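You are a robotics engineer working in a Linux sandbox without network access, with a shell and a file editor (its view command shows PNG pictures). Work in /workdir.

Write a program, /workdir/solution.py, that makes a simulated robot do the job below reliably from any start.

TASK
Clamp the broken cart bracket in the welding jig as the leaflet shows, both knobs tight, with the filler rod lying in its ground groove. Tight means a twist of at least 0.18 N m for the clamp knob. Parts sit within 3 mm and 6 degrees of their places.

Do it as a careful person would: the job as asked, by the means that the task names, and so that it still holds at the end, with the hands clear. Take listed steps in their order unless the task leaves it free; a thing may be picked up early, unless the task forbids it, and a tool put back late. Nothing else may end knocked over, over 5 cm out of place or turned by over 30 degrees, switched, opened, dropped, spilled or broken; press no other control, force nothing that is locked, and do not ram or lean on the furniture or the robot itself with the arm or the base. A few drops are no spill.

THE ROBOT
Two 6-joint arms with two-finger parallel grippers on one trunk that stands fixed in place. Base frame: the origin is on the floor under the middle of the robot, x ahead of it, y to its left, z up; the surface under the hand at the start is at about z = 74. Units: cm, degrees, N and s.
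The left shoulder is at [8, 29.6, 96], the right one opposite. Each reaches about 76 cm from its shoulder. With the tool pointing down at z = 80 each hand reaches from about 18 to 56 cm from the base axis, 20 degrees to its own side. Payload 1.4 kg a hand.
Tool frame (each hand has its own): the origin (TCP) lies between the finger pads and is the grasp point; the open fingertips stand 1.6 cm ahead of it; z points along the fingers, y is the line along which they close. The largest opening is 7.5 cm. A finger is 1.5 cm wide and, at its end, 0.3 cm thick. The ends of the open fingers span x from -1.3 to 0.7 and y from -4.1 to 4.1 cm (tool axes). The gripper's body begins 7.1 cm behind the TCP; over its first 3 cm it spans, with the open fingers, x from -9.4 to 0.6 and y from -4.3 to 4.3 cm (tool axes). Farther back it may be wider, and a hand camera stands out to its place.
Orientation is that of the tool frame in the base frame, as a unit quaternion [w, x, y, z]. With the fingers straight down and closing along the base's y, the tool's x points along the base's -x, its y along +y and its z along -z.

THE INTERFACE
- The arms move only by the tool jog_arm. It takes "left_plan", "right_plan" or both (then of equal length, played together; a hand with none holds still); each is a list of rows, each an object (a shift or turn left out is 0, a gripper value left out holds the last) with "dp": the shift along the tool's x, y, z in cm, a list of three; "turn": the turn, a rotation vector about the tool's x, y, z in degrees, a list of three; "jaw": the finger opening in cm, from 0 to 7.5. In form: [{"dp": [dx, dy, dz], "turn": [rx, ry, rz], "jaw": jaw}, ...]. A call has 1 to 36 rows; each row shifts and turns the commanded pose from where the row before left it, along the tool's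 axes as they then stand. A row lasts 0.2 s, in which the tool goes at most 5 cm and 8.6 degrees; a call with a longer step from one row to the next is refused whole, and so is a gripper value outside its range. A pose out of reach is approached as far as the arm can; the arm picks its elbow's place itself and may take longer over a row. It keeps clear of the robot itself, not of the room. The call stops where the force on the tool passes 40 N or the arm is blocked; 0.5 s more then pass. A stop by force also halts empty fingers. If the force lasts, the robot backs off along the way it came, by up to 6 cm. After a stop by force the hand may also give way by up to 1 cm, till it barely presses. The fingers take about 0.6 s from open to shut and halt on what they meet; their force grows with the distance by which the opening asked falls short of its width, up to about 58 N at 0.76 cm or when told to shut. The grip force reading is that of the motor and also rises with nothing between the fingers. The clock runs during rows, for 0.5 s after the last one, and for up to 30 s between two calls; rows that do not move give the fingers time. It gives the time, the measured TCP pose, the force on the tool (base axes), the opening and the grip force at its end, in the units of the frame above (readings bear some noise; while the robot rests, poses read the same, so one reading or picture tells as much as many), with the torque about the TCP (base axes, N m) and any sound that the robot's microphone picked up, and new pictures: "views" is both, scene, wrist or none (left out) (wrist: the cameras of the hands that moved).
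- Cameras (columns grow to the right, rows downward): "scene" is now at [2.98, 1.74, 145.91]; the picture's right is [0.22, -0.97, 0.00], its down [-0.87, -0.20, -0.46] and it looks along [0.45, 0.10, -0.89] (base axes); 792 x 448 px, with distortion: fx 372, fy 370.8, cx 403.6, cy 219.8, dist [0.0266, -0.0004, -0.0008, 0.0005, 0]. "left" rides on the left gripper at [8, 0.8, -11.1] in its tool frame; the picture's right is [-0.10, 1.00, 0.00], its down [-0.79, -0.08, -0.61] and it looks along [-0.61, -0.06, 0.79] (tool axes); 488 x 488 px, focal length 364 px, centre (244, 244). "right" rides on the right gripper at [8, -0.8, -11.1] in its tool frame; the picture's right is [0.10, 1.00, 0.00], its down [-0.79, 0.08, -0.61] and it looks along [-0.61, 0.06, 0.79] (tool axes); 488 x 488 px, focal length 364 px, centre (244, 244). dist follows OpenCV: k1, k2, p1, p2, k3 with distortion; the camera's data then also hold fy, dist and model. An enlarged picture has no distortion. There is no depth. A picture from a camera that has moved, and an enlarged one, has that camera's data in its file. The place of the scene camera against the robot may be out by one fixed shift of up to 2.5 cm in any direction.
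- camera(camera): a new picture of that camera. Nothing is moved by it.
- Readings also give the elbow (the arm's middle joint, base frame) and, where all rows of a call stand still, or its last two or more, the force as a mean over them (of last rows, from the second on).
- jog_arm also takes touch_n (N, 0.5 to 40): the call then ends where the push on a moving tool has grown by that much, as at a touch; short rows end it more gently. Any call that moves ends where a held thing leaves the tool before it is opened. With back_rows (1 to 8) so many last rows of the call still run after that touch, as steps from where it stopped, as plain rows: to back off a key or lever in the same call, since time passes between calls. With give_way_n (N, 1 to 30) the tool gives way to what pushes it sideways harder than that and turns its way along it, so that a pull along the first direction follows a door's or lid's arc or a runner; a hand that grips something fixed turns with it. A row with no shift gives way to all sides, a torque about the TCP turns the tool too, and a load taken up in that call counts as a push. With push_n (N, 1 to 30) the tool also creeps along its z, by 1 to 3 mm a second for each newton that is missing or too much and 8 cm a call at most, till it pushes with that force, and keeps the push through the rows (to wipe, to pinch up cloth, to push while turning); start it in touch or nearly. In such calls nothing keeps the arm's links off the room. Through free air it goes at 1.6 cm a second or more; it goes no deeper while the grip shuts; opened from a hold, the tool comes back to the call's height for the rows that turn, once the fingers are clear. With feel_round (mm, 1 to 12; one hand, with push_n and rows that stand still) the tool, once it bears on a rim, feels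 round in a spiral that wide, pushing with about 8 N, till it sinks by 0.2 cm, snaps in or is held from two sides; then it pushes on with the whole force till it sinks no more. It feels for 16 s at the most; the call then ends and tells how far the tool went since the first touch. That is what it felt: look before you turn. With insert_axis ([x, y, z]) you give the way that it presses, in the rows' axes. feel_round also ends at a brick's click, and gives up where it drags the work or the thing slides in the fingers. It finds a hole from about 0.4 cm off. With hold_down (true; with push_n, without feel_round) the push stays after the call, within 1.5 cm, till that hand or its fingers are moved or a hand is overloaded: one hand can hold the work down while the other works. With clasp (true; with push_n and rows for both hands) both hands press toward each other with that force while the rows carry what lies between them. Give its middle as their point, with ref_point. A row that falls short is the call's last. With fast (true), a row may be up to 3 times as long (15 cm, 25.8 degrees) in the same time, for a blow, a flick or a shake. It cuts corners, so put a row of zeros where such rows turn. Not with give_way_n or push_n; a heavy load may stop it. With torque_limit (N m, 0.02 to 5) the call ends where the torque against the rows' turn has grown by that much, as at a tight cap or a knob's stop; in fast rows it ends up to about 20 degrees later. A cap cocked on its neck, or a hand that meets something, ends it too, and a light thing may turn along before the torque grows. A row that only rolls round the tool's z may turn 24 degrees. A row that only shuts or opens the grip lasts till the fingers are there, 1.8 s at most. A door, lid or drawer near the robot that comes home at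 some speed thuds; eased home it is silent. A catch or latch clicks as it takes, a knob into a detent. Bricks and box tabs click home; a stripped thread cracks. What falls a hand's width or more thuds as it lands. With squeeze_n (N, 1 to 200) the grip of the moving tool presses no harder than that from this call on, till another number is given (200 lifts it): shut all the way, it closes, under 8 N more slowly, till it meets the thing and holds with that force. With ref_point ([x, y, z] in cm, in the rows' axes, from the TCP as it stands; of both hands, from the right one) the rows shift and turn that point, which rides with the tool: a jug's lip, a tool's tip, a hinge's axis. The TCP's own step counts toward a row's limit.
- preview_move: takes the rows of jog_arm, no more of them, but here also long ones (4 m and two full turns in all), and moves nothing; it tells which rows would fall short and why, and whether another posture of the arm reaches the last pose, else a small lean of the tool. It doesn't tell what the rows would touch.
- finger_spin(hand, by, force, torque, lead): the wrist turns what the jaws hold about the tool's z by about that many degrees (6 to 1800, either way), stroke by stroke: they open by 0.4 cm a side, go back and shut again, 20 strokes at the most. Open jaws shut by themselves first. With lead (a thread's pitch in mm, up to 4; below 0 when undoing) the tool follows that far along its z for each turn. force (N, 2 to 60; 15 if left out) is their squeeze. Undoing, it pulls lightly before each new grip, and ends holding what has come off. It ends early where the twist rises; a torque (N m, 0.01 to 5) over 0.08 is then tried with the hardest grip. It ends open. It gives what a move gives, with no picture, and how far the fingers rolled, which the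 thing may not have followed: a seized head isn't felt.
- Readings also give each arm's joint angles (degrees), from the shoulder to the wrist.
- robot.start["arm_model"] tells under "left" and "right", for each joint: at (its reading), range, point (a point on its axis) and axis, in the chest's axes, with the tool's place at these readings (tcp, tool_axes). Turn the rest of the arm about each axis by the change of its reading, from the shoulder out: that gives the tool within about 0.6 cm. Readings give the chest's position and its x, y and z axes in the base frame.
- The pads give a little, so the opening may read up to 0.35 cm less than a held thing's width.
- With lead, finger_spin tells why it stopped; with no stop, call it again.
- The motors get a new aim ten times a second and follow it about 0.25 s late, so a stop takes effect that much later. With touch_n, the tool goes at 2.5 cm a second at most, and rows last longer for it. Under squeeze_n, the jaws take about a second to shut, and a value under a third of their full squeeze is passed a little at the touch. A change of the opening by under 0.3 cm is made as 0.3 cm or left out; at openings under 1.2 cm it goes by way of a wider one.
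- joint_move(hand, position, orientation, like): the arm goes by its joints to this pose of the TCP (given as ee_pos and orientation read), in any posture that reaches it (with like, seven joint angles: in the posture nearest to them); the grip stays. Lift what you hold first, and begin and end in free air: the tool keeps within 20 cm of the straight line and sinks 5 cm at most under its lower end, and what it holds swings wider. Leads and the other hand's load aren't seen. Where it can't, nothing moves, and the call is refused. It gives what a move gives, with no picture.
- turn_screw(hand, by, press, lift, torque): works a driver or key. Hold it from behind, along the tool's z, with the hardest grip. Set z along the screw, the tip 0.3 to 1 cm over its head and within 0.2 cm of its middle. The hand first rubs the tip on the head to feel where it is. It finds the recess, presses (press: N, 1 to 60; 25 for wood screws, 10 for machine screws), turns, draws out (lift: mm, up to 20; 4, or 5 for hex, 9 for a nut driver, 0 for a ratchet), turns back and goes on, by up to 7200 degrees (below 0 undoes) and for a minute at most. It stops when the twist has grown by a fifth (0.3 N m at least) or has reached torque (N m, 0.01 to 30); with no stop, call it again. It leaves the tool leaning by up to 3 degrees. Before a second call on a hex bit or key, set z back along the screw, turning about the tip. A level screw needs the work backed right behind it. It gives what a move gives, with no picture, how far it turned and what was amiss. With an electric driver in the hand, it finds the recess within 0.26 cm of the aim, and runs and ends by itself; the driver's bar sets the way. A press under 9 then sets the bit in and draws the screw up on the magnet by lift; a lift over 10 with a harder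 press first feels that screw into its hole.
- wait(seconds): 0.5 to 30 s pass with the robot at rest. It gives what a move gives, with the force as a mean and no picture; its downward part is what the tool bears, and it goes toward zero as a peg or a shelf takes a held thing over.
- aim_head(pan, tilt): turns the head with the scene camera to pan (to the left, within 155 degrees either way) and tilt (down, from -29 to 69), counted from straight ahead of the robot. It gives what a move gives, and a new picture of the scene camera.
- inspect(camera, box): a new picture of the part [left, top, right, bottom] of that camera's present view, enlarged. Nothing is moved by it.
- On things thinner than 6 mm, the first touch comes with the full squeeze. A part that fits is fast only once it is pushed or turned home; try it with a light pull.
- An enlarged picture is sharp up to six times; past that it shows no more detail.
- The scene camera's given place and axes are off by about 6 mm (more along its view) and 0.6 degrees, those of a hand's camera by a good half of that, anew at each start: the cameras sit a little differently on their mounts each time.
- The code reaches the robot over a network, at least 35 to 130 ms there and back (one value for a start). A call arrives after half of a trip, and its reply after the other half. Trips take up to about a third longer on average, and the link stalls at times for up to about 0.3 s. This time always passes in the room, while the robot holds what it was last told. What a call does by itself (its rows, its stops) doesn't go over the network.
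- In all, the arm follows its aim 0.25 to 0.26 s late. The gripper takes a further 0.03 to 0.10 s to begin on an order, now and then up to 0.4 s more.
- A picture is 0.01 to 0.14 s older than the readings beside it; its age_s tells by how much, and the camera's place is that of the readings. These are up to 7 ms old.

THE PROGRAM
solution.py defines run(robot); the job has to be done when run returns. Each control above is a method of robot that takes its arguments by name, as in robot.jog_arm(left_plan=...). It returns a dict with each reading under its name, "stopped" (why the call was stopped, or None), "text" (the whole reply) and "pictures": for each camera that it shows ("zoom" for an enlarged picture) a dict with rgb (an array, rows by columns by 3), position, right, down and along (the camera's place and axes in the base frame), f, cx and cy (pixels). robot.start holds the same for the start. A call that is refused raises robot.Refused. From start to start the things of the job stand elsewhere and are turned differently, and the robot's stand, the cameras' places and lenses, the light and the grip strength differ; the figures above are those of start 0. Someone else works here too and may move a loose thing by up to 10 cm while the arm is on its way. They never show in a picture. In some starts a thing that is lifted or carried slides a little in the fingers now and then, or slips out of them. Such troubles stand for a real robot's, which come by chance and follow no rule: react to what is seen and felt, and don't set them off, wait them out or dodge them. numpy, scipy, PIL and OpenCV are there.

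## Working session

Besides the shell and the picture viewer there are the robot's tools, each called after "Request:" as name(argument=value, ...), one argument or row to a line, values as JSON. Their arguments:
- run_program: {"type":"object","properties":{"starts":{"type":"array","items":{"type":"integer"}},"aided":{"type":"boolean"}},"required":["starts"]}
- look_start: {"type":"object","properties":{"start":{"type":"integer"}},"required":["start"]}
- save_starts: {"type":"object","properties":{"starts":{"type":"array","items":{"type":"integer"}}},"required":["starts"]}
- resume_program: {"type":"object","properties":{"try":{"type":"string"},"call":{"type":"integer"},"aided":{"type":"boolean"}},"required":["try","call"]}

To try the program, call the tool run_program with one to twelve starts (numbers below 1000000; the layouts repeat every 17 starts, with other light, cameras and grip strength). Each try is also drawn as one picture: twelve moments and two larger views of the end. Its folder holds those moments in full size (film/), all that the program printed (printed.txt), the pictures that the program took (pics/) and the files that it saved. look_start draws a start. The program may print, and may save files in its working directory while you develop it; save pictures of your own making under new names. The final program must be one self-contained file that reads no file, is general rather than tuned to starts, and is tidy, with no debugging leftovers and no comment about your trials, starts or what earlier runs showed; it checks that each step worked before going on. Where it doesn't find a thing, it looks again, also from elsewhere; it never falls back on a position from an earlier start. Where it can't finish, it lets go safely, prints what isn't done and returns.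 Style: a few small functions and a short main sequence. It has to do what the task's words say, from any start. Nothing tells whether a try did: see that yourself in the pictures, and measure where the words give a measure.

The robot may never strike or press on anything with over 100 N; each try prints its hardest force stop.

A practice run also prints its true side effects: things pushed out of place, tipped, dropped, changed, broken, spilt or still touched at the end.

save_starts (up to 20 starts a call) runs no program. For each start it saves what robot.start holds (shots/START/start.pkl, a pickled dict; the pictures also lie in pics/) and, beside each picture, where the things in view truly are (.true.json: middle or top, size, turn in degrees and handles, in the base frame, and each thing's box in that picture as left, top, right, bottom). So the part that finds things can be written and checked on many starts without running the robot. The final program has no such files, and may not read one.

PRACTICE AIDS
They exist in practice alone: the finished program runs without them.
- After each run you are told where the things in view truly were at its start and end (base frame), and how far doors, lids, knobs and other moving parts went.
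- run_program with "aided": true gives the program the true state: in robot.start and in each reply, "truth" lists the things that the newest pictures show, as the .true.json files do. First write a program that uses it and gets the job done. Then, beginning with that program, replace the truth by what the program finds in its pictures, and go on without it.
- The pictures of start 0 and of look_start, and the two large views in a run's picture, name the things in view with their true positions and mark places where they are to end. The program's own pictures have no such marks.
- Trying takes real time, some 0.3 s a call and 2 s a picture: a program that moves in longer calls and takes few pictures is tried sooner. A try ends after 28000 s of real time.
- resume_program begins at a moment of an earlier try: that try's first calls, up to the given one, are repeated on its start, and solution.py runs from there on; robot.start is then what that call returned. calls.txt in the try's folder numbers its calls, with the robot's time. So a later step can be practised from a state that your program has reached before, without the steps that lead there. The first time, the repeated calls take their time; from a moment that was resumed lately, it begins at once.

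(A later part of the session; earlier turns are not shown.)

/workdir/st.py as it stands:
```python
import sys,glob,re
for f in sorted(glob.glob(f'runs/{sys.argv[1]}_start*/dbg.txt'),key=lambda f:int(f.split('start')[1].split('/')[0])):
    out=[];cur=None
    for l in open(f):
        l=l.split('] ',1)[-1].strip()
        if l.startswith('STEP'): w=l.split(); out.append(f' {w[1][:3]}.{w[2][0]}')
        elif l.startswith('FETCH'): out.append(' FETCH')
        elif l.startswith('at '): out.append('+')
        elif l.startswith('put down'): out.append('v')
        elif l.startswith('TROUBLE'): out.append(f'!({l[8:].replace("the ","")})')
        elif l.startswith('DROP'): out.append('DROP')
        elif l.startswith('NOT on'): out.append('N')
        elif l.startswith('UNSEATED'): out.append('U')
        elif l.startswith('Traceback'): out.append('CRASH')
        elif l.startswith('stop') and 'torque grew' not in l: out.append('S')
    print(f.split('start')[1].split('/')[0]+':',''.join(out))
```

Request:
run_program(
  starts=[1,2,3,13,30,20,22,29,31,33,39],
)

```text
start 1: the program ran to its end; ended at 1054 s after 670 calls; force stops 0; side effects: none; picture: runs/028_start1/film.png
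truly, at the start (base frame, cm): backing block middle [34.5, 41.8, 75.0], turned -57.0 degrees; heel bar middle [52.0, -17.2, 75.4], turned -43.0 degrees; locating pin middle [56.5, 28.5, 77.2], turned -111.0 degrees; locating pin middle [54.9, 24.4, 77.2], turned -111.0 degrees; round bracket half middle [32.9, 23.3, 75.0], turned 16.0 degrees; square bracket half middle [59.5, 2.6, 75.0], turned -96.0 degrees; clamp strap middle [59.5, 39.5, 74.5], turned -69.0 degrees; clamp strap middle [47.7, 44.7, 74.5], turned -135.0 degrees; filler rod middle [36.2, -10.2, 75.6], turned -77.0 degrees; clamp knob middle [30.1, 10.0, 75.1], turned 69.0 degrees; clamp knob middle [40.2, -18.6, 75.1], turned -177.0 degrees; rod rest middle [36.2, -10.2, 74.8], turned -77.0 degrees; pin block middle [55.7, 26.4, 75.1], turned -111.0 degrees
truly, at the end (base frame, cm): backing block middle [47.5, 7.0, 75.4], turned -90.0 degrees; heel bar middle [53.3, 6.9, 77.0], turned 90.0 degrees; locating pin middle [47.5, 15.5, 77.1], turned 90.0 degrees; locating pin middle [47.5, -1.5, 77.1], turned 90.0 degrees; round bracket half middle [47.6, 12.4, 77.4], turned -90.0 degrees; square bracket half middle [47.6, 1.6, 77.4], turned -90.0 degrees; clamp strap middle [50.4, 11.2, 78.9], turned -90.0 degrees; clamp strap middle [50.4, 2.8, 78.9], turned -90.0 degrees; filler rod middle [47.5, 7.0, 78.3], turned -90.0 degrees; clamp knob middle [50.8, 11.1, 80.5], turned -62.0 degrees; clamp knob middle [50.7, 2.9, 80.5], turned 72.0 degrees; drink holder middle [32.5, -43.8, 76.8], turned -90.0 degrees; console lid middle [41.5, -39.5, 75.2], turned -90.0 degrees; stem cap middle [31.5, -55.5, 74.7], turned -90.0 degrees; rod rest middle [36.2, -10.2, 74.8], turned -77.0 degrees; ball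 cup middle [49.5, -35.5, 75.1], turned -90.0 degrees
Done.

start 2: the program ran to its end; ended at 996 s after 651 calls; force stops 0; side effects: none; picture: runs/028_start2/film.png
truly, at the start (base frame, cm): backing block middle [31.5, 19.5, 75.0], turned 156.0 degrees; heel bar middle [31.5, -31.7, 75.4], turned 99.0 degrees; locating pin middle [54.7, 28.1, 77.2], turned -105.0 degrees; locating pin middle [53.6, 23.9, 77.2], turned -105.0 degrees; round bracket half middle [33.5, 5.9, 75.0], turned -162.0 degrees; square bracket half middle [59.1, -25.6, 75.0], turned -135.0 degrees; clamp strap middle [36.7, 34.3, 74.5], turned 101.0 degrees; clamp strap middle [73.3, 22.4, 74.5], turned -75.0 degrees; filler rod middle [36.8, -13.9, 75.6], turned -93.0 degrees; clamp knob middle [41.6, -20.1, 75.1], turned -123.0 degrees; clamp knob middle [30.7, -4.6, 75.1], turned -19.0 degrees; rod rest middle [36.8, -13.9, 74.8], turned -93.0 degrees; pin block middle [54.1, 26.0, 75.1], turned -105.0 degrees
truly, at the end (base frame, cm): backing block middle [47.5, -3.0, 75.4], turned 90.0 degrees; heel bar middle [53.3, -3.0, 77.0], turned -90.0 degrees; locating pin middle [47.5, -11.5, 77.1], turned 90.0 degrees; locating pin middle [47.5, 5.5, 77.1], turned 90.0 degrees; round bracket half middle [47.6, 2.5, 77.4], turned -90.0 degrees; square bracket half middle [47.5, -8.6, 77.4], turned -90.0 degrees; clamp strap middle [50.3, 1.2, 78.9], turned -90.0 degrees; clamp strap middle [50.4, -7.3, 78.9], turned -90.0 degrees; filler rod middle [47.6, -3.0, 78.2], turned -90.0 degrees; clamp knob middle [50.6, 1.3, 80.5], turned 140.0 degrees; clamp knob middle [50.6, -7.3, 80.5], turned -147.0 degrees; drink holder middle [32.5, -53.8, 76.8],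 turned -90.0 degrees; rod rest middle [36.8, -13.9, 74.8], turned -93.0 degrees; console lid middle [41.5, -49.5, 75.2], turned -90.0 degrees
Done.

start 3: the program ran to its end; ended at 1078 s after 811 calls; force stops 0; side effects: none; picture: runs/028_start3/film.png
truly, at the start (base frame, cm): backing block middle [28.0, 4.4, 75.0], turned -136.0 degrees; heel bar middle [56.5, -40.3, 75.4], turned 148.0 degrees; locating pin middle [52.2, 13.6, 77.2], turned -98.0 degrees; locating pin middle [51.6, 9.2, 77.2], turned -98.0 degrees; round bracket half middle [43.4, 25.3, 75.0], turned 110.0 degrees; square bracket half middle [41.1, -31.0, 75.0], turned -55.0 degrees; clamp strap middle [31.8, 26.8, 74.5], turned -150.0 degrees; clamp strap middle [35.5, 2.0, 74.5], turned -175.0 degrees; filler rod middle [30.4, -16.0, 75.6], turned -84.0 degrees; clamp knob middle [53.7, -4.7, 75.1], turned 156.0 degrees; clamp knob middle [21.1, -20.9, 75.1], turned 58.0 degrees; rod rest middle [30.4, -16.0, 74.8], turned -84.0 degrees; pin block middle [51.9, 11.4, 75.1], turned -98.0 degrees
truly, at the end (base frame, cm): backing block middle [42.5, -8.0, 75.4], turned 90.0 degrees; heel bar middle [48.3, -8.0, 77.0], turned -90.0 degrees; locating pin middle [42.5, -16.5, 77.1], turned -142.0 degrees; locating pin middle [42.5, 0.5, 77.1], turned 90.0 degrees; round bracket half middle [42.5, -2.6, 77.4], turned -90.0 degrees; square bracket half middle [42.5, -13.5, 77.4], turned -90.0 degrees; clamp strap middle [45.3, -3.8, 78.9], turned -90.0 degrees; clamp strap middle [45.4, -12.2, 78.9], turned -90.0 degrees; filler rod middle [42.5, -8.0, 78.3], turned -90.0 degrees; clamp knob middle [45.7, -3.7, 80.5], turned 66.0 degrees; clamp knob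 middle [45.7, -12.3, 80.5], turned -85.0 degrees; rod rest middle [30.4, -16.0, 74.8], turned -84.0 degrees; drink holder middle [27.5, -58.8, 76.8], turned -90.0 degrees; console lid middle [36.5, -54.5, 75.2], turned -90.0 degrees; ball cup middle [44.5, -50.5, 75.1], turned -90.0 degrees
Done.

start 13: the program ran to its end; ended at 912 s after 580 calls; force stops 0; side effects: none; picture: runs/028_start13/film.png
truly, at the start (base frame, cm): backing block middle [36.0, 11.5, 75.0], turned -6.0 degrees; heel bar middle [55.7, -26.8, 75.4], turned 36.0 degrees; locating pin middle [64.2, 24.6, 77.2], turned -91.0 degrees; locating pin middle [64.1, 20.2, 77.2], turned -91.0 degrees; round bracket half middle [52.8, 35.6, 75.0], turned 85.0 degrees; square bracket half middle [41.9, -22.7, 75.0], turned 15.0 degrees; clamp strap middle [46.4, 23.4, 74.5], turned 26.0 degrees; clamp strap middle [37.3, 21.3, 74.5], turned -59.0 degrees; filler rod middle [42.3, -12.5, 75.6], turned -54.0 degrees; clamp knob middle [75.7, -21.7, 75.1], turned 129.0 degrees; clamp knob middle [39.7, 2.4, 75.1], turned -84.0 degrees; drink holder middle [37.5, -48.8, 76.8], turned -90.0 degrees; console lid middle [46.5, -44.5, 75.2], turned -90.0 degrees; stem cap middle [36.5, -60.5, 74.7], turned -90.0 degrees; ball cup middle [54.5, -40.5, 75.1], turned -90.0 degrees; ball cup middle [54.5, -47.1, 75.1], turned -90.0 degrees
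truly, at the end (base frame, cm): backing block middle [52.4, 1.9, 75.4], turned 90.0 degrees; heel bar middle [58.3, 1.9, 77.0], turned -90.0 degrees; locating pin middle [52.5, -6.5, 77.1], turned -90.0 degrees; locating pin middle [52.5, 10.5, 77.1], turned -90.0 degrees; round bracket half middle [52.6, 7.5, 77.4], turned -90.0 degrees; square bracket half middle [52.5, -3.4, 77.4], turned -90.0 degrees; clamp strap middle [55.4, -2.2, 78.9], turned -91.0 degrees; clamp strap middle [55.4, 6.2, 78.9], turned -91.0 degrees; filler rod middle [42.3, -12.5, 75.6], turned -54.0 degrees; clamp knob middle [89.7, -21.0, 75.7], turned -24.0 degrees; clamp knob middle [55.6, 6.2, 80.5], turned 151.0 degrees; drink holder middle [37.5, -48.8, 76.8], turned -90.0 degrees; console lid middle [46.5, -44.5, 75.2], turned -90.0 degrees; rod rest middle [42.3, -12.5, 74.8], turned -54.0 degrees
Not done (the knob is out of reach): knob, rod

start 30: the program ran to its end; ended at 1165 s after 754 calls; force stops 0; side effects: none; picture: runs/028_start30/film.png
truly, at the start (base frame, cm): backing block middle [36.0, 11.5, 75.0], turned -6.0 degrees; heel bar middle [55.7, -26.8, 75.4], turned 36.0 degrees; locating pin middle [64.2, 24.6, 77.2], turned -91.0 degrees; locating pin middle [64.1, 20.2, 77.2], turned -91.0 degrees; round bracket half middle [52.8, 35.6, 75.0], turned 85.0 degrees; square bracket half middle [41.9, -22.7, 75.0], turned 15.0 degrees; clamp strap middle [46.4, 23.4, 74.5], turned 26.0 degrees; clamp strap middle [37.3, 21.3, 74.5], turned -59.0 degrees; filler rod middle [42.3, -12.5, 75.6], turned -54.0 degrees; clamp knob middle [75.7, -21.7, 75.1], turned 129.0 degrees; clamp knob middle [39.7, 2.4, 75.1], turned -84.0 degrees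; drink holder middle [37.5, -48.8, 76.8], turned -90.0 degrees; console lid middle [46.5, -44.5, 75.2], turned -90.0 degrees; stem cap middle [36.5, -60.5, 74.7], turned -90.0 degrees; ball cup middle [54.5, -40.5, 75.1], turned -90.0 degrees; ball cup middle [54.5, -47.1, 75.1], turned -90.0 degrees
truly, at the end (base frame, cm): backing block middle [52.5, 1.9, 75.4], turned 90.0 degrees; heel bar middle [58.3, 2.0, 77.0], turned -90.0 degrees; locating pin middle [52.5, -6.5, 77.1], turned -90.0 degrees; locating pin middle [52.5, 10.5, 77.1], turned -91.0 degrees; round bracket half middle [52.6, 7.5, 77.4], turned -90.0 degrees; square bracket half middle [52.4, -3.4, 77.4], turned -90.0 degrees; clamp strap middle [55.4, -2.2, 78.9], turned -91.0 degrees; clamp strap middle [55.4, 6.2, 78.9], turned -91.0 degrees; filler rod middle [52.4, 2.1, 78.3], turned -90.0 degrees; clamp knob middle [55.8, -2.2, 80.5], turned -7.0 degrees; clamp knob middle [55.6, 6.2, 80.5], turned 157.0 degrees; drink holder middle [37.5, -48.8, 76.8], turned -90.0 degrees; console lid middle [46.5, -44.5, 75.2], turned -90.0 degrees; rod rest middle [42.3, -12.5, 74.8], turned -54.0 degrees
Done.

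start 20: the program ran to its end; ended at 1165 s after 888 calls; force stops 0; side effects: none; picture: runs/028_start20/film.png
truly, at the start (base frame, cm): backing block middle [28.0, 4.4, 75.0], turned -136.0 degrees; heel bar middle [56.5, -40.3, 75.4], turned 148.0 degrees; locating pin middle [52.2, 13.6, 77.2], turned -98.0 degrees; locating pin middle [51.6, 9.2, 77.2], turned -98.0 degrees; round bracket half middle [43.4, 25.3, 75.0], turned 110.0 degrees; square bracket half middle [41.1, -31.0, 75.0], turned -55.0 degrees; clamp strap middle [31.8, 26.8, 74.5], turned -150.0 degrees; clamp strap middle [35.5, 2.0, 74.5], turned -175.0 degrees; filler rod middle [30.4, -16.0, 75.6], turned -84.0 degrees; clamp knob middle [53.7, -4.7, 75.1], turned 156.0 degrees; clamp knob middle [21.1, -20.9, 75.1], turned 58.0 degrees; rod rest middle [30.4, -16.0, 74.8], turned -84.0 degrees; pin block middle [51.9, 11.4, 75.1], turned -98.0 degrees
truly, at the end (base frame, cm): backing block middle [42.4, -8.0, 75.4], turned 90.0 degrees; heel bar middle [48.3, -8.0, 77.0], turned -90.0 degrees; locating pin middle [42.5, -16.5, 77.1], turned -20.0 degrees; locating pin middle [42.5, 0.5, 77.1], turned 90.0 degrees; round bracket half middle [42.5, -2.6, 77.4], turned -91.0 degrees; square bracket half middle [42.5, -13.4, 77.4], turned -91.0 degrees; clamp strap middle [45.4, -3.8, 78.9], turned -91.0 degrees; clamp strap middle [45.4, -12.2, 78.9], turned -91.0 degrees; filler rod middle [42.5, -7.9, 78.3], turned -91.0 degrees; clamp knob middle [45.7, -3.7, 80.5], turned 65.0 degrees; clamp knob middle [45.7, -12.3, 80.5], turned -87.0 degrees; rod rest middle [30.4, -16.0, 74.8], turned -84.0 degrees; drink holder middle [27.5, -58.8, 76.8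], turned -90.0 degrees; console lid middle [36.5, -54.5, 75.2], turned -90.0 degrees; ball cup middle [44.5, -50.5, 75.1], turned -90.0 degrees
Done.

start 22: the program ran to its end; ended at 1037 s after 662 calls; force stops 0; side effects: none; picture: runs/028_start22/film.png
truly, at the start (base frame, cm): backing block middle [25.7, 26.8, 75.0], turned -3.0 degrees; heel bar middle [57.4, -0.5, 75.4], turned 73.0 degrees; locating pin middle [59.5, 37.1, 77.2], turned -77.0 degrees; locating pin middle [60.5, 32.8, 77.2], turned -77.0 degrees; round bracket half middle [55.4, 19.0, 75.0], turned -78.0 degrees; square bracket half middle [38.3, -21.2, 75.0], turned 45.0 degrees; clamp strap middle [38.1, 44.5, 74.5], turned -131.0 degrees; clamp strap middle [27.1, 37.2, 74.5], turned 117.0 degrees; filler rod middle [26.2, -12.9, 75.6], turned -122.0 degrees; clamp knob middle [48.3, -22.2, 75.1], turned 141.0 degrees; clamp knob middle [29.5, 6.1, 75.1], turned -144.0 degrees; drink holder middle [27.5, -43.8, 76.8], turned -90.0 degrees; console lid middle [36.5, -39.5, 75.2], turned -90.0 degrees; ball cup middle [44.5, -35.5, 75.1], turned -90.0 degrees; ball cup middle [44.5, -42.1, 75.1], turned -90.0 degrees; ball cup middle [44.5, -48.7, 75.1], turned -90.0 degrees
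truly, at the end (base frame, cm): backing block middle [42.5, 7.0, 75.4], turned 90.0 degrees; heel bar middle [48.3, 7.0, 77.0], turned 90.0 degrees; locating pin middle [42.5, -1.5, 77.1], turned -90.0 degrees; locating pin middle [42.6, 15.5, 77.1], turned -91.0 degrees; round bracket half middle [42.6, 12.5, 77.4], turned -90.0 degrees; square bracket half middle [42.6, 1.5, 77.4], turned -90.0 degrees; clamp strap middle [45.3, 2.8, 78.9], turned -89.0 degrees; clamp strap middle [45.4, 11.2, 78.9], turned -91.0 degrees; filler rod middle [42.4, 7.0, 78.2], turned -90.0 degrees; clamp knob middle [45.7, 2.9, 80.5], turned 83.0 degrees; clamp knob middle [45.6, 11.2, 80.5], turned 155.0 degrees; drink holder middle [27.5, -43.8, 76.8], turned -90.0 degrees; console lid middle [36.5, -39.5, 75.2], turned -90.0 degrees; rod rest middle [26.2, -12.9, 74.8], turned -122.0 degrees; ball cup middle [44.5, -35.5, 75.1], turned -90.0 degrees; stem cap middle [26.5, -55.5, 74.7], turned -90.0 degrees
Done.

start 29: the program ran to its end; ended at 1035 s after 684 calls; force stops 0; side effects: none; picture: runs/028_start29/film.png
truly, at the start (base frame, cm): backing block middle [31.4, 4.4, 75.0], turned -83.0 degrees; heel bar middle [33.9, -30.8, 75.4], turned 146.0 degrees; locating pin middle [36.9, 30.2, 77.2], turned -82.0 degrees; locating pin middle [37.5, 25.9, 77.2], turned -82.0 degrees; round bracket half middle [21.2, 13.3, 75.0], turned 68.0 degrees; square bracket half middle [49.5, -31.4, 75.0], turned 130.0 degrees; clamp strap middle [33.6, 15.9, 74.5], turned 57.0 degrees; clamp strap middle [53.2, 18.7, 74.5], turned 14.0 degrees; filler rod middle [28.2, -22.3, 75.6], turned -61.0 degrees; clamp knob middle [31.6, -4.3, 75.1], turned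 -63.0 degrees; clamp knob middle [29.1, -13.6, 75.1], turned 159.0 degrees; pin block middle [37.2, 28.0, 75.1], turned -82.0 degrees; rod rest middle [28.2, -22.3, 74.8], turned -61.0 degrees
truly, at the end (base frame, cm): backing block middle [42.5, -3.0, 75.4], turned -89.0 degrees; heel bar middle [48.3, -3.0, 77.0], turned -90.0 degrees; locating pin middle [42.5, 5.5, 77.1], turned -90.0 degrees; locating pin middle [42.5, -11.4, 77.1], turned -90.0 degrees; round bracket half middle [42.5, 2.5, 77.4], turned -90.0 degrees; square bracket half middle [42.6, -8.4, 77.4], turned -90.0 degrees; clamp strap middle [45.3, -7.2, 78.9], turned -91.0 degrees; clamp strap middle [45.4, 1.2, 78.9], turned -91.0 degrees; filler rod middle [42.5, -2.9, 78.3], turned -90.0 degrees; clamp knob middle [45.6, 1.1, 80.5], turned -133.0 degrees; clamp knob middle [45.7, -7.1, 80.5], turned 68.0 degrees; rod rest middle [28.2, -22.3, 74.8], turned -61.0 degrees; pin block middle [37.2, 28.0, 75.1], turned -82.0 degrees; drink holder middle [27.5, -53.8, 76.8], turned -90.0 degrees; console lid middle [36.5, -49.5, 75.2], turned -90.0 degrees; ball cup middle [44.5, -45.5, 75.1], turned -90.0 degrees
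Done.

start 31: the program ran to its end; ended at 1013 s after 619 calls; force stops 0; side effects: none; picture: runs/028_start31/film.png
truly, at the start (base frame, cm): backing block middle [58.1, 13.4, 75.0], turned -37.0 degrees; heel bar middle [57.2, -38.7, 75.4], turned 91.0 degrees; locating pin middle [55.2, 26.6, 77.2], turned -101.0 degrees; locating pin middle [54.4, 22.3, 77.2], turned -101.0 degrees; round bracket half middle [39.9, 11.9, 75.0], turned 130.0 degrees; square bracket half middle [50.8, -28.1, 75.0], turned -105.0 degrees; clamp strap middle [44.5, 23.2, 74.5], turned -145.0 degrees; clamp strap middle [32.9, 25.4, 74.5], turned -29.0 degrees; filler rod middle [35.8, -12.9, 75.6], turned -59.0 degrees; clamp knob middle [46.6, -42.8, 75.1], turned 67.0 degrees; clamp knob middle [31.2, -35.7, 75.1], turned 71.0 degrees; rod rest middle [35.8, -12.9, 74.8], turned -59.0 degrees; pin block middle [54.8, 24.4, 75.1], turned -101.0 degrees
truly, at the end (base frame, cm): backing block middle [47.5, -8.0, 75.4], turned -90.0 degrees; heel bar middle [53.3, -8.0, 77.0], turned -90.0 degrees; locating pin middle [47.5, -16.6, 77.1], turned 90.0 degrees; locating pin middle [47.5, 0.4, 77.1], turned 90.0 degrees; round bracket half middle [47.6, -2.7, 77.4], turned -90.0 degrees; square bracket half middle [47.6, -13.5, 77.4], turned -90.0 degrees; clamp strap middle [50.4, -3.9, 78.9], turned -90.0 degrees; clamp strap middle [50.4, -12.3, 78.9], turned -90.0 degrees; filler rod middle [47.4, -8.1, 78.3], turned -90.0 degrees; clamp knob middle [50.8, -3.8, 80.5], turned 1.0 degrees; clamp knob middle [50.7, -12.3, 80.5], turned -64.0 degrees; rod rest middle [35.8, -12.9, 74.8], turned -59.0 degrees; drink holder middle [32.5, -58.8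, 76.8], turned -90.0 degrees
Done.

start 33: the program ran to its end; ended at 1018 s after 668 calls; force stops 0; side effects: none; picture: runs/028_start33/film.png
truly, at the start (base frame, cm): backing block middle [62.2, 33.4, 75.0], turned -42.0 degrees; heel bar middle [44.9, -30.6, 75.4], turned -59.0 degrees; locating pin middle [49.5, 36.6, 77.2], turned -125.0 degrees; locating pin middle [47.0, 32.9, 77.2], turned -125.0 degrees; round bracket half middle [28.0, 8.4, 75.0], turned -170.0 degrees; square bracket half middle [35.6, -29.5, 75.0], turned -94.0 degrees; clamp strap middle [29.9, 35.7, 74.5], turned 125.0 degrees; clamp strap middle [40.9, 20.5, 74.5], turned -56.0 degrees; filler rod middle [39.0, -17.8, 75.6], turned -120.0 degrees; clamp knob middle [51.7, -16.3, 75.1], turned 27.0 degrees; clamp knob middle [32.0, -5.5, 75.1], turned 125.0 degrees; rod rest middle [39.0, -17.8, 74.8], turned -120.0 degrees; pin block middle [48.2, 34.7, 75.1], turned -125.0 degrees; weld set-up leaflet middle [66.4, 5.7, 87.3], turned -89.0 degrees
truly, at the end (base frame, cm): backing block middle [42.5, 1.9, 75.4], turned -90.0 degrees; heel bar middle [48.3, 2.0, 77.0], turned 90.0 degrees; locating pin middle [42.5, 10.5, 77.1], turned 90.0 degrees; locating pin middle [42.5, -6.5, 77.1], turned 90.0 degrees; round bracket half middle [42.5, 7.4, 77.4], turned -90.0 degrees; square bracket half middle [42.5, -3.6, 77.4], turned -90.0 degrees; clamp strap middle [45.4, -2.3, 78.9], turned -90.0 degrees; clamp strap middle [45.3, 6.1, 78.9], turned -90.0 degrees; filler rod middle [42.5, 1.9, 78.2], turned -90.0 degrees; clamp knob middle [45.7, -2.3, 80.5], turned -78.0 degrees; clamp knob middle [45.8, 6.2, 80.5], turned 14.0 degrees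; drink holder middle [27.5, -48.8, 76.8], turned -90.0 degrees; console lid middle [36.5, -44.5, 75.2], turned -90.0 degrees; rod rest middle [39.0, -17.8, 74.8], turned -120.0 degrees; ball cup middle [44.5, -40.5, 75.1], turned -90.0 degrees; pin block middle [48.1, 34.8, 75.1], turned -124.0 degrees
Done.

start 39: the program ran to its end; ended at 1034 s after 678 calls; force stops 0; side effects: none; picture: runs/028_start39/film.png
truly, at the start (base frame, cm): backing block middle [25.6, 26.8, 75.0], turned -3.0 degrees; heel bar middle [57.4, -0.5, 75.4], turned 73.0 degrees; locating pin middle [59.5, 37.1, 77.2], turned -77.0 degrees; locating pin middle [60.5, 32.8, 77.2], turned -77.0 degrees; round bracket half middle [55.4, 19.0, 75.0], turned -78.0 degrees; square bracket half middle [38.3, -21.2, 75.0], turned 45.0 degrees; clamp strap middle [38.1, 44.5, 74.5], turned -131.0 degrees; clamp strap middle [27.1, 37.2, 74.5], turned 117.0 degrees; filler rod middle [26.2, -12.9, 75.6], turned -122.0 degrees; clamp knob middle [48.3, -22.2, 75.1], turned 141.0 degrees; clamp knob middle [29.5, 6.1, 75.1], turned -144.0 degrees; drink holder middle [27.5, -43.8, 76.8], turned -90.0 degrees; console lid middle [36.5, -39.5, 75.2], turned -90.0 degrees; ball cup middle [44.5, -35.5, 75.1], turned -90.0 degrees; ball cup middle [44.5, -42.1, 75.1], turned -90.0 degrees; ball cup middle [44.5, -48.7, 75.1], turned -90.0 degrees
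truly, at the end (base frame, cm): backing block middle [42.5, 7.0, 75.4], turned 91.0 degrees; heel bar middle [48.3, 7.0, 77.0], turned 90.0 degrees; locating pin middle [42.5, -1.5, 77.1], turned -90.0 degrees; locating pin middle [42.5, 15.5, 77.1], turned -90.0 degrees; round bracket half middle [42.6, 12.5, 77.4], turned -90.0 degrees; square bracket half middle [42.6, 1.5, 77.4], turned -90.0 degrees; clamp strap middle [45.4, 11.2, 78.9], turned -90.0 degrees; clamp strap middle [45.4, 2.8, 78.9], turned -90.0 degrees; filler rod middle [42.4, 7.0, 78.3], turned -90.0 degrees; clamp knob middle [45.7, 2.9, 80.5], turned 78.0 degrees; clamp knob middle [45.6, 11.2, 80.5], turned 158.0 degrees; drink holder middle [27.5, -43.8, 76.8], turned -90.0 degrees; console lid middle [36.5, -39.5, 75.2], turned -90.0 degrees; rod rest middle [26.2, -12.9, 74.8], turned -122.0 degrees; ball cup middle [44.5, -35.5, 75.1], turned -90.0 degrees; ball cup middle [44.5, -42.1, 75.1], turned -90.0 degrees
Done.
```

```bash
cd /workdir; cp -r src old/src_run028; python3 st.py 028; n=$(grep -n "STEP knob" runs/028_start13/dbg.txt | sed -n 2p | cut -d: -f1); sed -n "$((n-6)),\$p" runs/028_start13/dbg.txt | cut -c1-190 | head -30; echo; n=$(grep -n "STEP knob" runs/028_start30/dbg.txt | sed -n 2p | cut -d: -f1); sed -n "$((n-3)),\$p" runs/028_start30/dbg.txt | cut -c1-190 | head -14
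```

```text
1:  blo.l+ pin.l+ pin.l+ hee.l!(heel is not where it was) hee.rv hee.l+ rou.l+ squ.r+ str.l+ str.l+ kno.l+ kno.r+ rod.l+
2:  blo.r+ pin.l++ pin.l+ hee.r+ rou.r+ squ.r+ str.lv str.r+ str.l+ kno.r+ kno.r+ rod.r+
3:  blo.r+ pin.lv pin.r+ pin.l+ hee.r+ rou.l+ squ.r+ str.l+ pus.l str.l+ kno.r+ kno.lS!(left arm did not get to where it should) kno.r+ rod.r+
13:  blo.l+ pin.l++ pin.l+ hee.rv hee.l+ rou.l+ squ.r+ str.l+ str.lv str.r+ kno.l+ kno.r!(fingers missed knob)!(knob is out of reach)!(knob is out of reach)!(knob is out of reach)!(knob is out of reach)
20:  blo.r!(block is not where it was) blo.r+ pin.lv pin.r+ pin.l+ hee.r+ rou.l+ squ.r+ str.l+!(strap is out of reach) pus.l str.l+ kno.r+ kno.lS!(left arm did not get to where it should) kno.rv kno.r+ rod.r+
22:  blo.l+ pin.l+ pin.l+ hee.r+ rou.l+ squ.rv squ.r+ str.lv str.l+ str.l+ kno.l+ kno.r+ rod.l+
29:  blo.r+ pin.l+ pin.l+ hee.r+ rou.l+ squ.r+ str.l!(strap is not where it was) str.lv str.r+ str.lv str.r+ kno.r+ kno.r+ rod.r+
30:  blo.l+ pin.l++ pin.l+ hee.rv hee.l+!(left arm did not get to where it should)v hee.l+ rou.l+ squ.r+ str.l+ str.lv str.r+ kno.l+ kno.rv kno.r+ rod.r+
31:  blo.l+ pin.l+ pin.l+ hee.r+ rou.l+ squ.r+ str.l++ str.r+ kno.r+ kno.r+ rod.r+
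33:  blo.lv blo.l+ pin.l+ pin.l+ hee.r+ rou.l++ squ.r+ str.l+ str.lv str.r+ kno.l+ kno.r+ rod.r+
39:  blo.l+ pin.l+ pin.l+ hee.r+ rou.l+ squ.rv squ.r+ str.l+ str.lv str.l++ kno.l+ kno.r+ rod.l+
[514 897s]       swing -23 -29 True [-0.9 -0.5 -1.9] [ 0.05 -0.18  0.19] 3.22
[515 901s]       swing -29 -35 True [-0.2 -2.9  0.5] [0.16 0.06 0.24] 3.22
[516 906s]       swing -35 -41 True [-2.  -2.8 -0.9] [ 0.4  -0.1   0.31] 3.22
[517 909s]       swing -41 -47 True [-2.5 -2.3 -1.6] [ 0.4  -0.35  0.49] 3.22
[518 912s]       swing -47 -53 True [-3.6 -1.  -1.2] [ 0.35 -0.32  0.41] 3.22
[520 914s]    travel left [ 22.  32. 107. -25.  36.   0.] hits 0 3 cruise 107.00
[528 931s] STEP knob right 13.28 [ 75.69 -21.05  76.74   4.22  58.     0.  ] [37.74  4.13 76.74  6.   58.    0.  ] twist 0.00 [-1.08  1.33  2.74] 5.13
[528 931s]    travel right [ 75.69 -21.05  80.64   4.22  58.     0.  ] hits 0 3 cruise 80.65
[531 937s]    locate knob 0.54 [-0.14  0.58  3.14 -0.55 -0.2   0.05] d090
[533 939s]    locate knob 0.56 [ 0.07  0.33  2.07 -0.09 -0.32 -0.2 ] d091
[535 941s]    gripped 0.00 3.33 3.33 [-0.14 -0.28  0.28 -0.02 -0.05  0.  ] [-5.3 -0.9  0.7]
[536 942s] TROUBLE the fingers missed the knob
[538 944s]    travel right [ 22. -32. 107.  25.  36.  -0.] hits 0 3 cruise 107.00
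[544 953s]    found knob 0.55 None
[545 955s]    travel right [ 22. -32. 107.  25.  36.  -0.] hits 0 3 cruise 107.00
[547 958s]    examined knob [ 77.46 -20.73  75.  ] 0.18 [ 75.53 -13.21  74.62] [ 0.83 -0.16  0.53] -0.21 9 d092
[548 961s]    travel right [ 22. -32. 107.  25.  36.  -0.] hits 0 3 cruise 107.00
[550 964s]    examined knob [ 76.   -59.75  75.  ] 0.42 [ 79.81 -65.2   76.29] [-0.09  0.06 -0.99] -0.14 9 d093
[551 966s]    travel right [ 22. -32. 107.  25.  36.  -0.] hits 0 3 cruise 107.00
[553 970s]    examined knob [ 50.   -62.25  75.  ] 0.39 [ 47.38 -57.32  74.84] [ 0.85 -0.01  0.53] 0.09 9 d094
[554 972s]    travel left [ 22.  32. 107. -25.  36.   0.] hits 0 3 cruise 107.00
[556 976s]    examined knob [34.5  52.75 75.  ] 0.26 [32.36 54.38 75.2 ] [ 1.   -0.07  0.03] -0.39 9 d095
[557 979s]    travel right [ 22. -32. 107.  25.  36.  -0.] hits 0 3 cruise 107.00
[559 982s]    examined knob [74.75 -9.25 75.  ] 0.64 [78.32 -5.07 75.49] [ 1.   -0.05  0.04] -0.09 9 d096
[559 1028s] TROUBLE the knob is out of reach
[564 1047s]    travel right [ 22. -32. 107.  25.  36.  -0.] hits 0 3 cruise 107.00
[566 1050s]    examined knob [78.41 -3.93 75.  ] 0.63 [78.31 -5.09 75.51] [ 1.   -0.04  0.04] -0.06 9 d097
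[566 1095s] TROUBLE the knob is out of reach
[571 1118s]    travel right [ 22. -32. 107.  25.  36.  -0.] hits 0 3 cruise 107.00
[573 1123s]    examined knob [78.41 -3.95 75.  ] 0.64 [78.33 -5.07 75.49] [ 1.   -0.04  0.04] -0.07 9 d098

[578 988s]       swing -36 -42 True [ 0.8 -3.5 -2.4] [ 0.35 -0.05  0.35] 3.22
[579 992s]       swing -42 -48 True [-3.1 -1.7 -0.8] [ 0.38 -0.15  0.34] 3.22
[581 995s]    travel left [ 22.  32. 107. -25.  36.   0.] hits 0 3 cruise 107.00
[589 1013s] STEP knob right 13.17 [ 74.95 -21.11  76.74   4.    58.     0.  ] [37.24  2.38 76.74  6.   58.    0.  ] twist 0.00 [-1.08  1.33  2.74] 5.13
[589 1013s]    travel right [ 74.95 -21.11  80.64   4.    58.     0.  ] hits 0 3 cruise 80.65
[592 1018s]    locate knob 0.50 [-0.02  0.74  1.73 -0.47 -0.11 -0.22] d095
[594 1020s]    locate knob 0.44 [ 0.01  0.44  2.88 -0.17 -0.3  -0.12] d096
[596 1022s]    gripped 3.26 3.33 3.33 [ 0.06 -0.   -0.12 -0.01  0.01 -0.02] [-1.6  0.6  0.5]
[597 1024s]    travel right [37.25  2.38 78.72  6.   58.    0.  ] hits 0 3 cruise 85.54
[600 1031s]    put down 0.56 [ 0.26  0.15 -0.48 -0.01 -0.12  0.08] d097
[602 1034s]       sink 0.51 [ 0.23 -0.24 -0.14  0.12  0.04 -0.41] [-0.6  0.1  1.3] [-0.02  0.01  0.02]
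[603 1035s]       sink 0.51 [ 0.67 -1.17 -0.34  0.29  0.23 -0.08] [-1.  -0.8  5.1] [-0.04  0.07  0.03]
[604 1036s]       sink -0.33 [-0.18  0.34  0.05 -0.05 -0.07  0.1 ] [ 0.3 -0.1  0.8] [ 0.03 -0.03  0.03]
[606 1038s]    travel right [ 22. -32. 107.  25.  36.  -0.] hits 0 3 cruise 107.00
```

```bash
cd /workdir && grep -n "def pick" -A28 old/src_ctx4/i_handle.py; grep -n "def grip" -A6 old/src_ctx4/f_arm.py; for s in 22 29 33 39 31; do grep -B4 -A1 "DROP" runs/023_start$s/dbg.txt | cut -c1-200; done; grep -h "slid" runs/02[68]_start*/dbg.txt | awk '{l=$0; sub(/.*slid \[/,"",l); sub(/\].*/,"",l); split(l,a," "); d=sqrt(a[4]^2+a[5]^2+a[6]^2); if (d>0.55) print $0}' | cut -c1-140
```

```text
30:def pick(bench, arm, thing, grasp, width):
31-    seen = approach(bench, arm, thing, grasp, width + 1.8)
32-    off = motion_between(np.eye(4), inv(arm.pose) @ seen @ grasp)
33-    thing.hold = moved(np.eye(4), off * (0, 1, 0, 1, 0, 1)) @ inv(grasp)
34-    arm.grip(0)
35-    DBG('   gripped', arm.opening, width, motion_between(inv(thing.hold), inv(seen) @ arm.pose), arm.force)
36-    if abs(arm.opening - width + 0.1) > min(0.45, 0.6 * width):
37-        arm.grip(width + 1.8)
38-        raise Trouble(f"the fingers missed the {thing.kind}")
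39-    arm.load, thing.width, thing.seat = thing, arm.opening, None
40-    arm.nudge(raised(arm.pose, 3))
41-
42-
43-def on_jig(bench, view, distance):
44-    """Put a picture's camera pose right by the jig in it. Gives whether the jig was seen."""
45-    seen, score, _ = sweep(bench.fixture(), bench.jig, view, spread(1.5, 1), distance)
46-    if score > 0.35:
47-        view.camera = bench.jig @ inv(seen) @ view.camera
48-    else: DBG('      NOT on jig', score, view=view, shapes=[bench.fixture().at(seen)])
49-    return score > 0.35
50-
51-
52-def sight_hand(bench, arm, distance=0.5):
53-    """The true pose of a hand over the jig, and the picture that shows it."""
54-    view = arm.look()
55-    if arm.load:
56-        view.screen += arm.load.shape.at(arm.pose @ arm.load.hold)
57-    on_jig(bench, view, distance)
58-    hand = view.camera @ inv(arm.mount)
162:    def grip(self, opening, **options):
163-        self.load = None
164-        self.follow([], jaw=opening, **options)
165-
166-
167-def rows_through(poses):
168-    steps = [inv(A) @ B for A, B in zip(poses, poses[1:])]
[198 265s]    locate heel 0.77 [ 0.37 -0.19 -0.29  0.16 -0.08 -0.01] d036
[200 266s]    gripped 1.51 1.58 [ 0.09  0.31  0.32  0.06 -0.03  0.01] [ 0.  -0.7  0.4]
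[201 268s]    travel right [48.7   5.92 85.37 89.94 40.23  0.  ] hits 2 3 cruise 86.16
[203 269s]    stop jog_arm stopped in row 4 (right hand): the held thing left the tool; the commanded pose is now the measured one
[203 269s]    DROP heel 0.00 [56.27 -1.23 86.28 74.38 40.15  0.67]
[203 269s] TROUBLE a part slipped out of the fingers
[317 269s]    locate heel 0.76 [ 0.41 -0.77 -0.1   0.13 -0.05 -0.09] d036
[319 270s]    gripped 1.53 1.58 [-0.    0.2  -0.14 -0.09 -0.02 -0.04] [-0.7 -1.   3.6]
[320 272s]    travel right [48.48 -2.7  85.41 89.81 24.76  0.  ] hits 0 3 cruise 86.19
[322 273s]    stop jog_arm stopped in row 6 (right hand): the held thing left the tool; the commanded pose is now the measured one
[322 273s]    DROP heel 0.00 [ 34.42 -27.74  86.27 -24.04  25.11   0.61]
[322 273s] TROUBLE a part slipped out of the fingers
[140 252s]    locate pin 0.54 [ 0.27  0.12 -0.34 -0.07  0.04  0.35] d032
[142 253s]    locate pin 0.57 [-0.11 -0.24  0.28 -0.04  0.11 -0.  ] d033
[144 255s]    gripped 1.08 1.20 [-0.37 -0.32  0.    0.08 -0.08  0.01] [ 0.  -0.4  0. ]
[145 256s]    stop jog_arm stopped in row 5 (left hand): the held thing left the tool; the commanded pose is now the measured one
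[145 256s]    DROP pin 0.00 [50.69 36.2  82.77 10.66 19.93  0.5 ]
[145 256s] TROUBLE a part slipped out of the fingers
[439 472s]    locate strap 0.75 [ 0.07  0.23  0.29 -0.01  0.01 -0.02] d067
[441 473s]    gripped 2.10 2.16 [-0.19 -0.    0.19 -0.    0.01  0.01] [-0.9  1.   0.7]
[442 474s]    travel left [44.6   0.97 84.69 -0.17 19.94  0.  ] hits 0 3 cruise 85.19
[444 475s]    stop jog_arm stopped in row 4 (left hand): the held thing left the tool; the commanded pose is now the measured one
[444 475s]    DROP strap 0.00 [34.68 29.61 85.29 84.86 20.89 -0.01]
[444 475s] TROUBLE a part slipped out of the fingers
[323 407s]    locate strap 0.62 [ 0.2  -0.09  0.08 -0.02 -0.06  0.03] d068
[325 408s]    gripped 2.08 2.16 [-0.11 -0.42  0.03  0.04 -0.06 -0.04] [0.6 1.6 2.3]
[326 409s]    travel right [ 50.88 -14.04  84.53   0.07  39.82   0.  ] hits 0 3 cruise 85.05
[328 410s]    stop jog_arm stopped in row 3 (right hand): the held thing left the tool; the commanded pose is now the measured one
[328 410s]    DROP strap 0.00 [32.77 22.86 84.49 61.67 39.44  0.25]
[328 410s] TROUBLE a part slipped out of the fingers
[136 364s]    measure 0.83 slid [ 0.   -0.76 -0.    0.36 -0.    1.21] hand [-0.17 -0.25 -0.01  0.13  0.13 -0.05] d033 d034
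[62 236s]    measure 0.82 slid [ 0.64 -1.14 -0.49  0.54 -0.01  0.34] hand [ 0.34  0.37 -0.37  0.03 -0.26 -0.24] d019 d020
[183 360s]    measure 0.83 slid [ 0.39 -0.75  0.59 -0.46  0.02  0.86] hand [ 0.   -0.31 -0.15  0.33 -0.04 -0.06] d040 d041
```

```bash
cd /workdir && for s in 3 20; do grep -B4 -A8 "^.*stop jog_arm" runs/028_start$s/dbg.txt | grep -v swing | cut -c1-330 | head -14; done; grep -B16 "TROUBLE the left" runs/028_start30/dbg.txt | cut -c1-150; grep -B3 "TROUBLE the strap is out" runs/028_start20/dbg.txt | cut -c1-150
```

```text
[565 944s]    stop jog_arm stopped in row 12 (right hand): the torque grew by the amount asked; the commanded pose is now the measured one
[565 944s]    short ['stopped in row 12 (right hand): the torque grew by the amount asked; the commanded pose is now the measured one'] [ 0.44  0.24 -8.14 -0.04  0.12  0.24]
[568 955s]    knob 0.63 [-0.18  0.69  4.26  0.1  -0.03  0.01] 5.47 d090
[570 958s]    stop jog_arm stopped in row 3 (right hand): the torque grew by the amount asked; the commanded pose is now the measured one
[570 958s]    short ['stopped in row 3 (right hand): the torque grew by the amount asked; the commanded pose is now the measured one'] [ -5.15  -2.48 -70.68  -0.15   0.43   0.12]
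[576 975s]    travel right [ 22. -32. 107.  25.  36.  -0.] hits 0 3 cruise 107.00
[635 1005s] STEP knob left 3.03 [  22.56  -21.27   76.62 -104.08   40.      0.  ] [  29.98   -4.83   76.62 -102.     40.     -0.  ] twist 0.00 [0.82 0.14 2.62] 5.21
[635 1005s]    travel left [  22.56  -21.27   80.92 -104.08   40.      0.  ] hits 1 3 cruise 87.08
[637 1007s]    stop jog_arm stopped in row 8 (left hand): the arm was blocked; the commanded pose is now the measured one
[637 1007s]    short ['stopped in row 8 (left hand): the arm was blocked; the commanded pose is now the measured one'] [ -2.61  -1.45 -58.92   0.41 -39.45 -20.77]
[637 1007s] TROUBLE the left arm did not get to where it should
[639 1009s]    travel left [ 22.  32. 107. -25.  36.   0.] hits 0 3 cruise 107.00
[679 1024s] STEP knob right 4.39 [ 22.12 -21.97  76.7   39.92  -5.    -0.  ] [ 47.05 -12.82  82.8  -17.73  -5.    -0.  ] twist 0.00 [-0.01  0.14  2.7 ] 5.21
[679 1024s]    travel right [ 22.12 -21.97  81.    39.92  -5.    -0.  ] hits 0 3 cruise 81.05
[590 1018s]    stop jog_arm stopped in row 10 (right hand): the torque grew by the amount asked; the commanded pose is now the measured one
[590 1018s]    short ['stopped in row 10 (right hand): the torque grew by the amount asked; the commanded pose is now the measured one'] [ -1.82  -0.72 -18.08   0.05   0.17   0.11]
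[595 1032s]    knob 0.54 [-0.34  0.23 -3.73  0.02  0.   -0.01] 5.42 d094
[597 1036s]    stop jog_arm stopped in row 3 (right hand): the torque grew by the amount asked; the commanded pose is now the measured one
[597 1036s]    short ['stopped in row 3 (right hand): the torque grew by the amount asked; the commanded pose is now the measured one'] [ -7.02  -3.94 -71.58  -0.01   0.4    0.07]
[602 1048s]    travel right [ 22. -32. 107.  25.  36.  -0.] hits 0 3 cruise 107.00
[667 1079s] STEP knob left 3.28 [  22.49  -22.5    76.56 -104.78   45.      0.  ] [  29.99   -6.52   76.55 -102.     45.      0.  ] twist 0.00 [0.88 0.15 2.55] 5.21
[667 1079s]    travel left [  22.49  -22.5    80.86 -104.78   45.      0.  ] hits 2 3 cruise 87.13
[669 1081s]    stop jog_arm stopped in row 8 (left hand): the arm was blocked (forearm on something outside); the commanded pose is now the measured one
[669 1081s]    short ['stopped in row 8 (left hand): the arm was blocked (forearm on something outside); the commanded pose is now the measured one'] [ -5.73  -2.42 -60.33   0.9  -40.25 -21.  ]
[669 1081s] TROUBLE the left arm did not get to where it should
[671 1083s]    travel left [ 22.  32. 107. -25.  36.   0.] hits 2 3 cruise 107.00
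[738 1114s] STEP knob right 3.39 [ 22.27 -23.31  76.75  75.51 -10.    -0.  ] [ 31.2  -30.11  76.74  18.   -10.     0.  ] twist 0.00 [ 0.08 -0.11  2.74] 5.21
[738 1114s]    travel right [ 22.27 -23.31  81.05  75.51 -10.    -0.  ] hits 0 3 cruise 81.05
[210 395s]    locate heel 0.72 [-0.13 -0.11 -0.06 -0.2  -0.28  0.37] d043
[212 396s]    locate heel 0.68 [-0.18 -0.14  0.05  0.11  0.01  0.02] d044
[214 397s]    gripped 1.52 1.58 1.58 [ 0.1   0.25 -0.11  0.06  0.12  0.01] [ 0.9 -0.2  1. ]
[215 399s]    travel left [ 58.85   5.98  85.19 -89.87  50.25  -0.  ] hits 0 3 cruise 86.00
[219 407s]    measure 0.83 slid [-1.81  0.14  1.05 -0.08  0.05  0.11] hand [ 0.28  0.17 -0.27  0.17 -0.14 -0.12] d045 d046
[219 407s]       miss [-0.84  2.18 -0.83 -0.3   0.04 -2.23] 0.35
[221 409s]       miss [-0.29  0.4   0.05  0.    0.06  0.01] 0.06
[223 411s]       miss [-0.25 -0.45  0.08  0.27 -0.11  0.48] 0.30
[225 413s]       miss [ 0.19 -0.22 -0.17  0.07 -0.02 -0.05] 0.08
[227 415s]       miss [ 0.2  -0.2  -0.18  0.07 -0.03 -0.06] 0.08
[228 416s]       sink 1.16 [-0.51 -0.49 -0.29  0.16 -0.1  -0.78] [1.8 0.1 0.8] [ 0.14  0.01 -0.01]
[229 417s]       at [-0.68 -0.36  0.05  0.26 -0.07 -0.24]
[229 417s]    travel left [ 58.93   6.12  85.18 -88.22  50.36  -3.08] hits 0 3 cruise 86.02
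[230 417s]    travel left [ 58.93   6.12  85.18 -88.22  50.36  -3.08] hits 0 5 cruise 86.02
[231 418s]    travel left [ 58.93   6.12  85.18 -88.22  50.36  -3.08] hits 0 5 cruise 86.02
[232 418s]    travel left [ 58.93   6.12  85.18 -88.22  50.36  -3.08] hits 0 5 cruise 86.02
[233 418s] TROUBLE the left arm did not get to where it should
[375 644s]       down [-0.01 -0.2  -0.11  0.1  -0.05 -0.  ]
[377 645s]    travel left [ 22.  32. 107. -25.  36.   0.] hits 2 3 cruise 107.00
[382 651s] SEATED strap 0.79 [-1.34 -0.39 -0.69  0.05 -0.04  0.02] d070 d071 d072
[386 672s] TROUBLE the strap is out of reach
```

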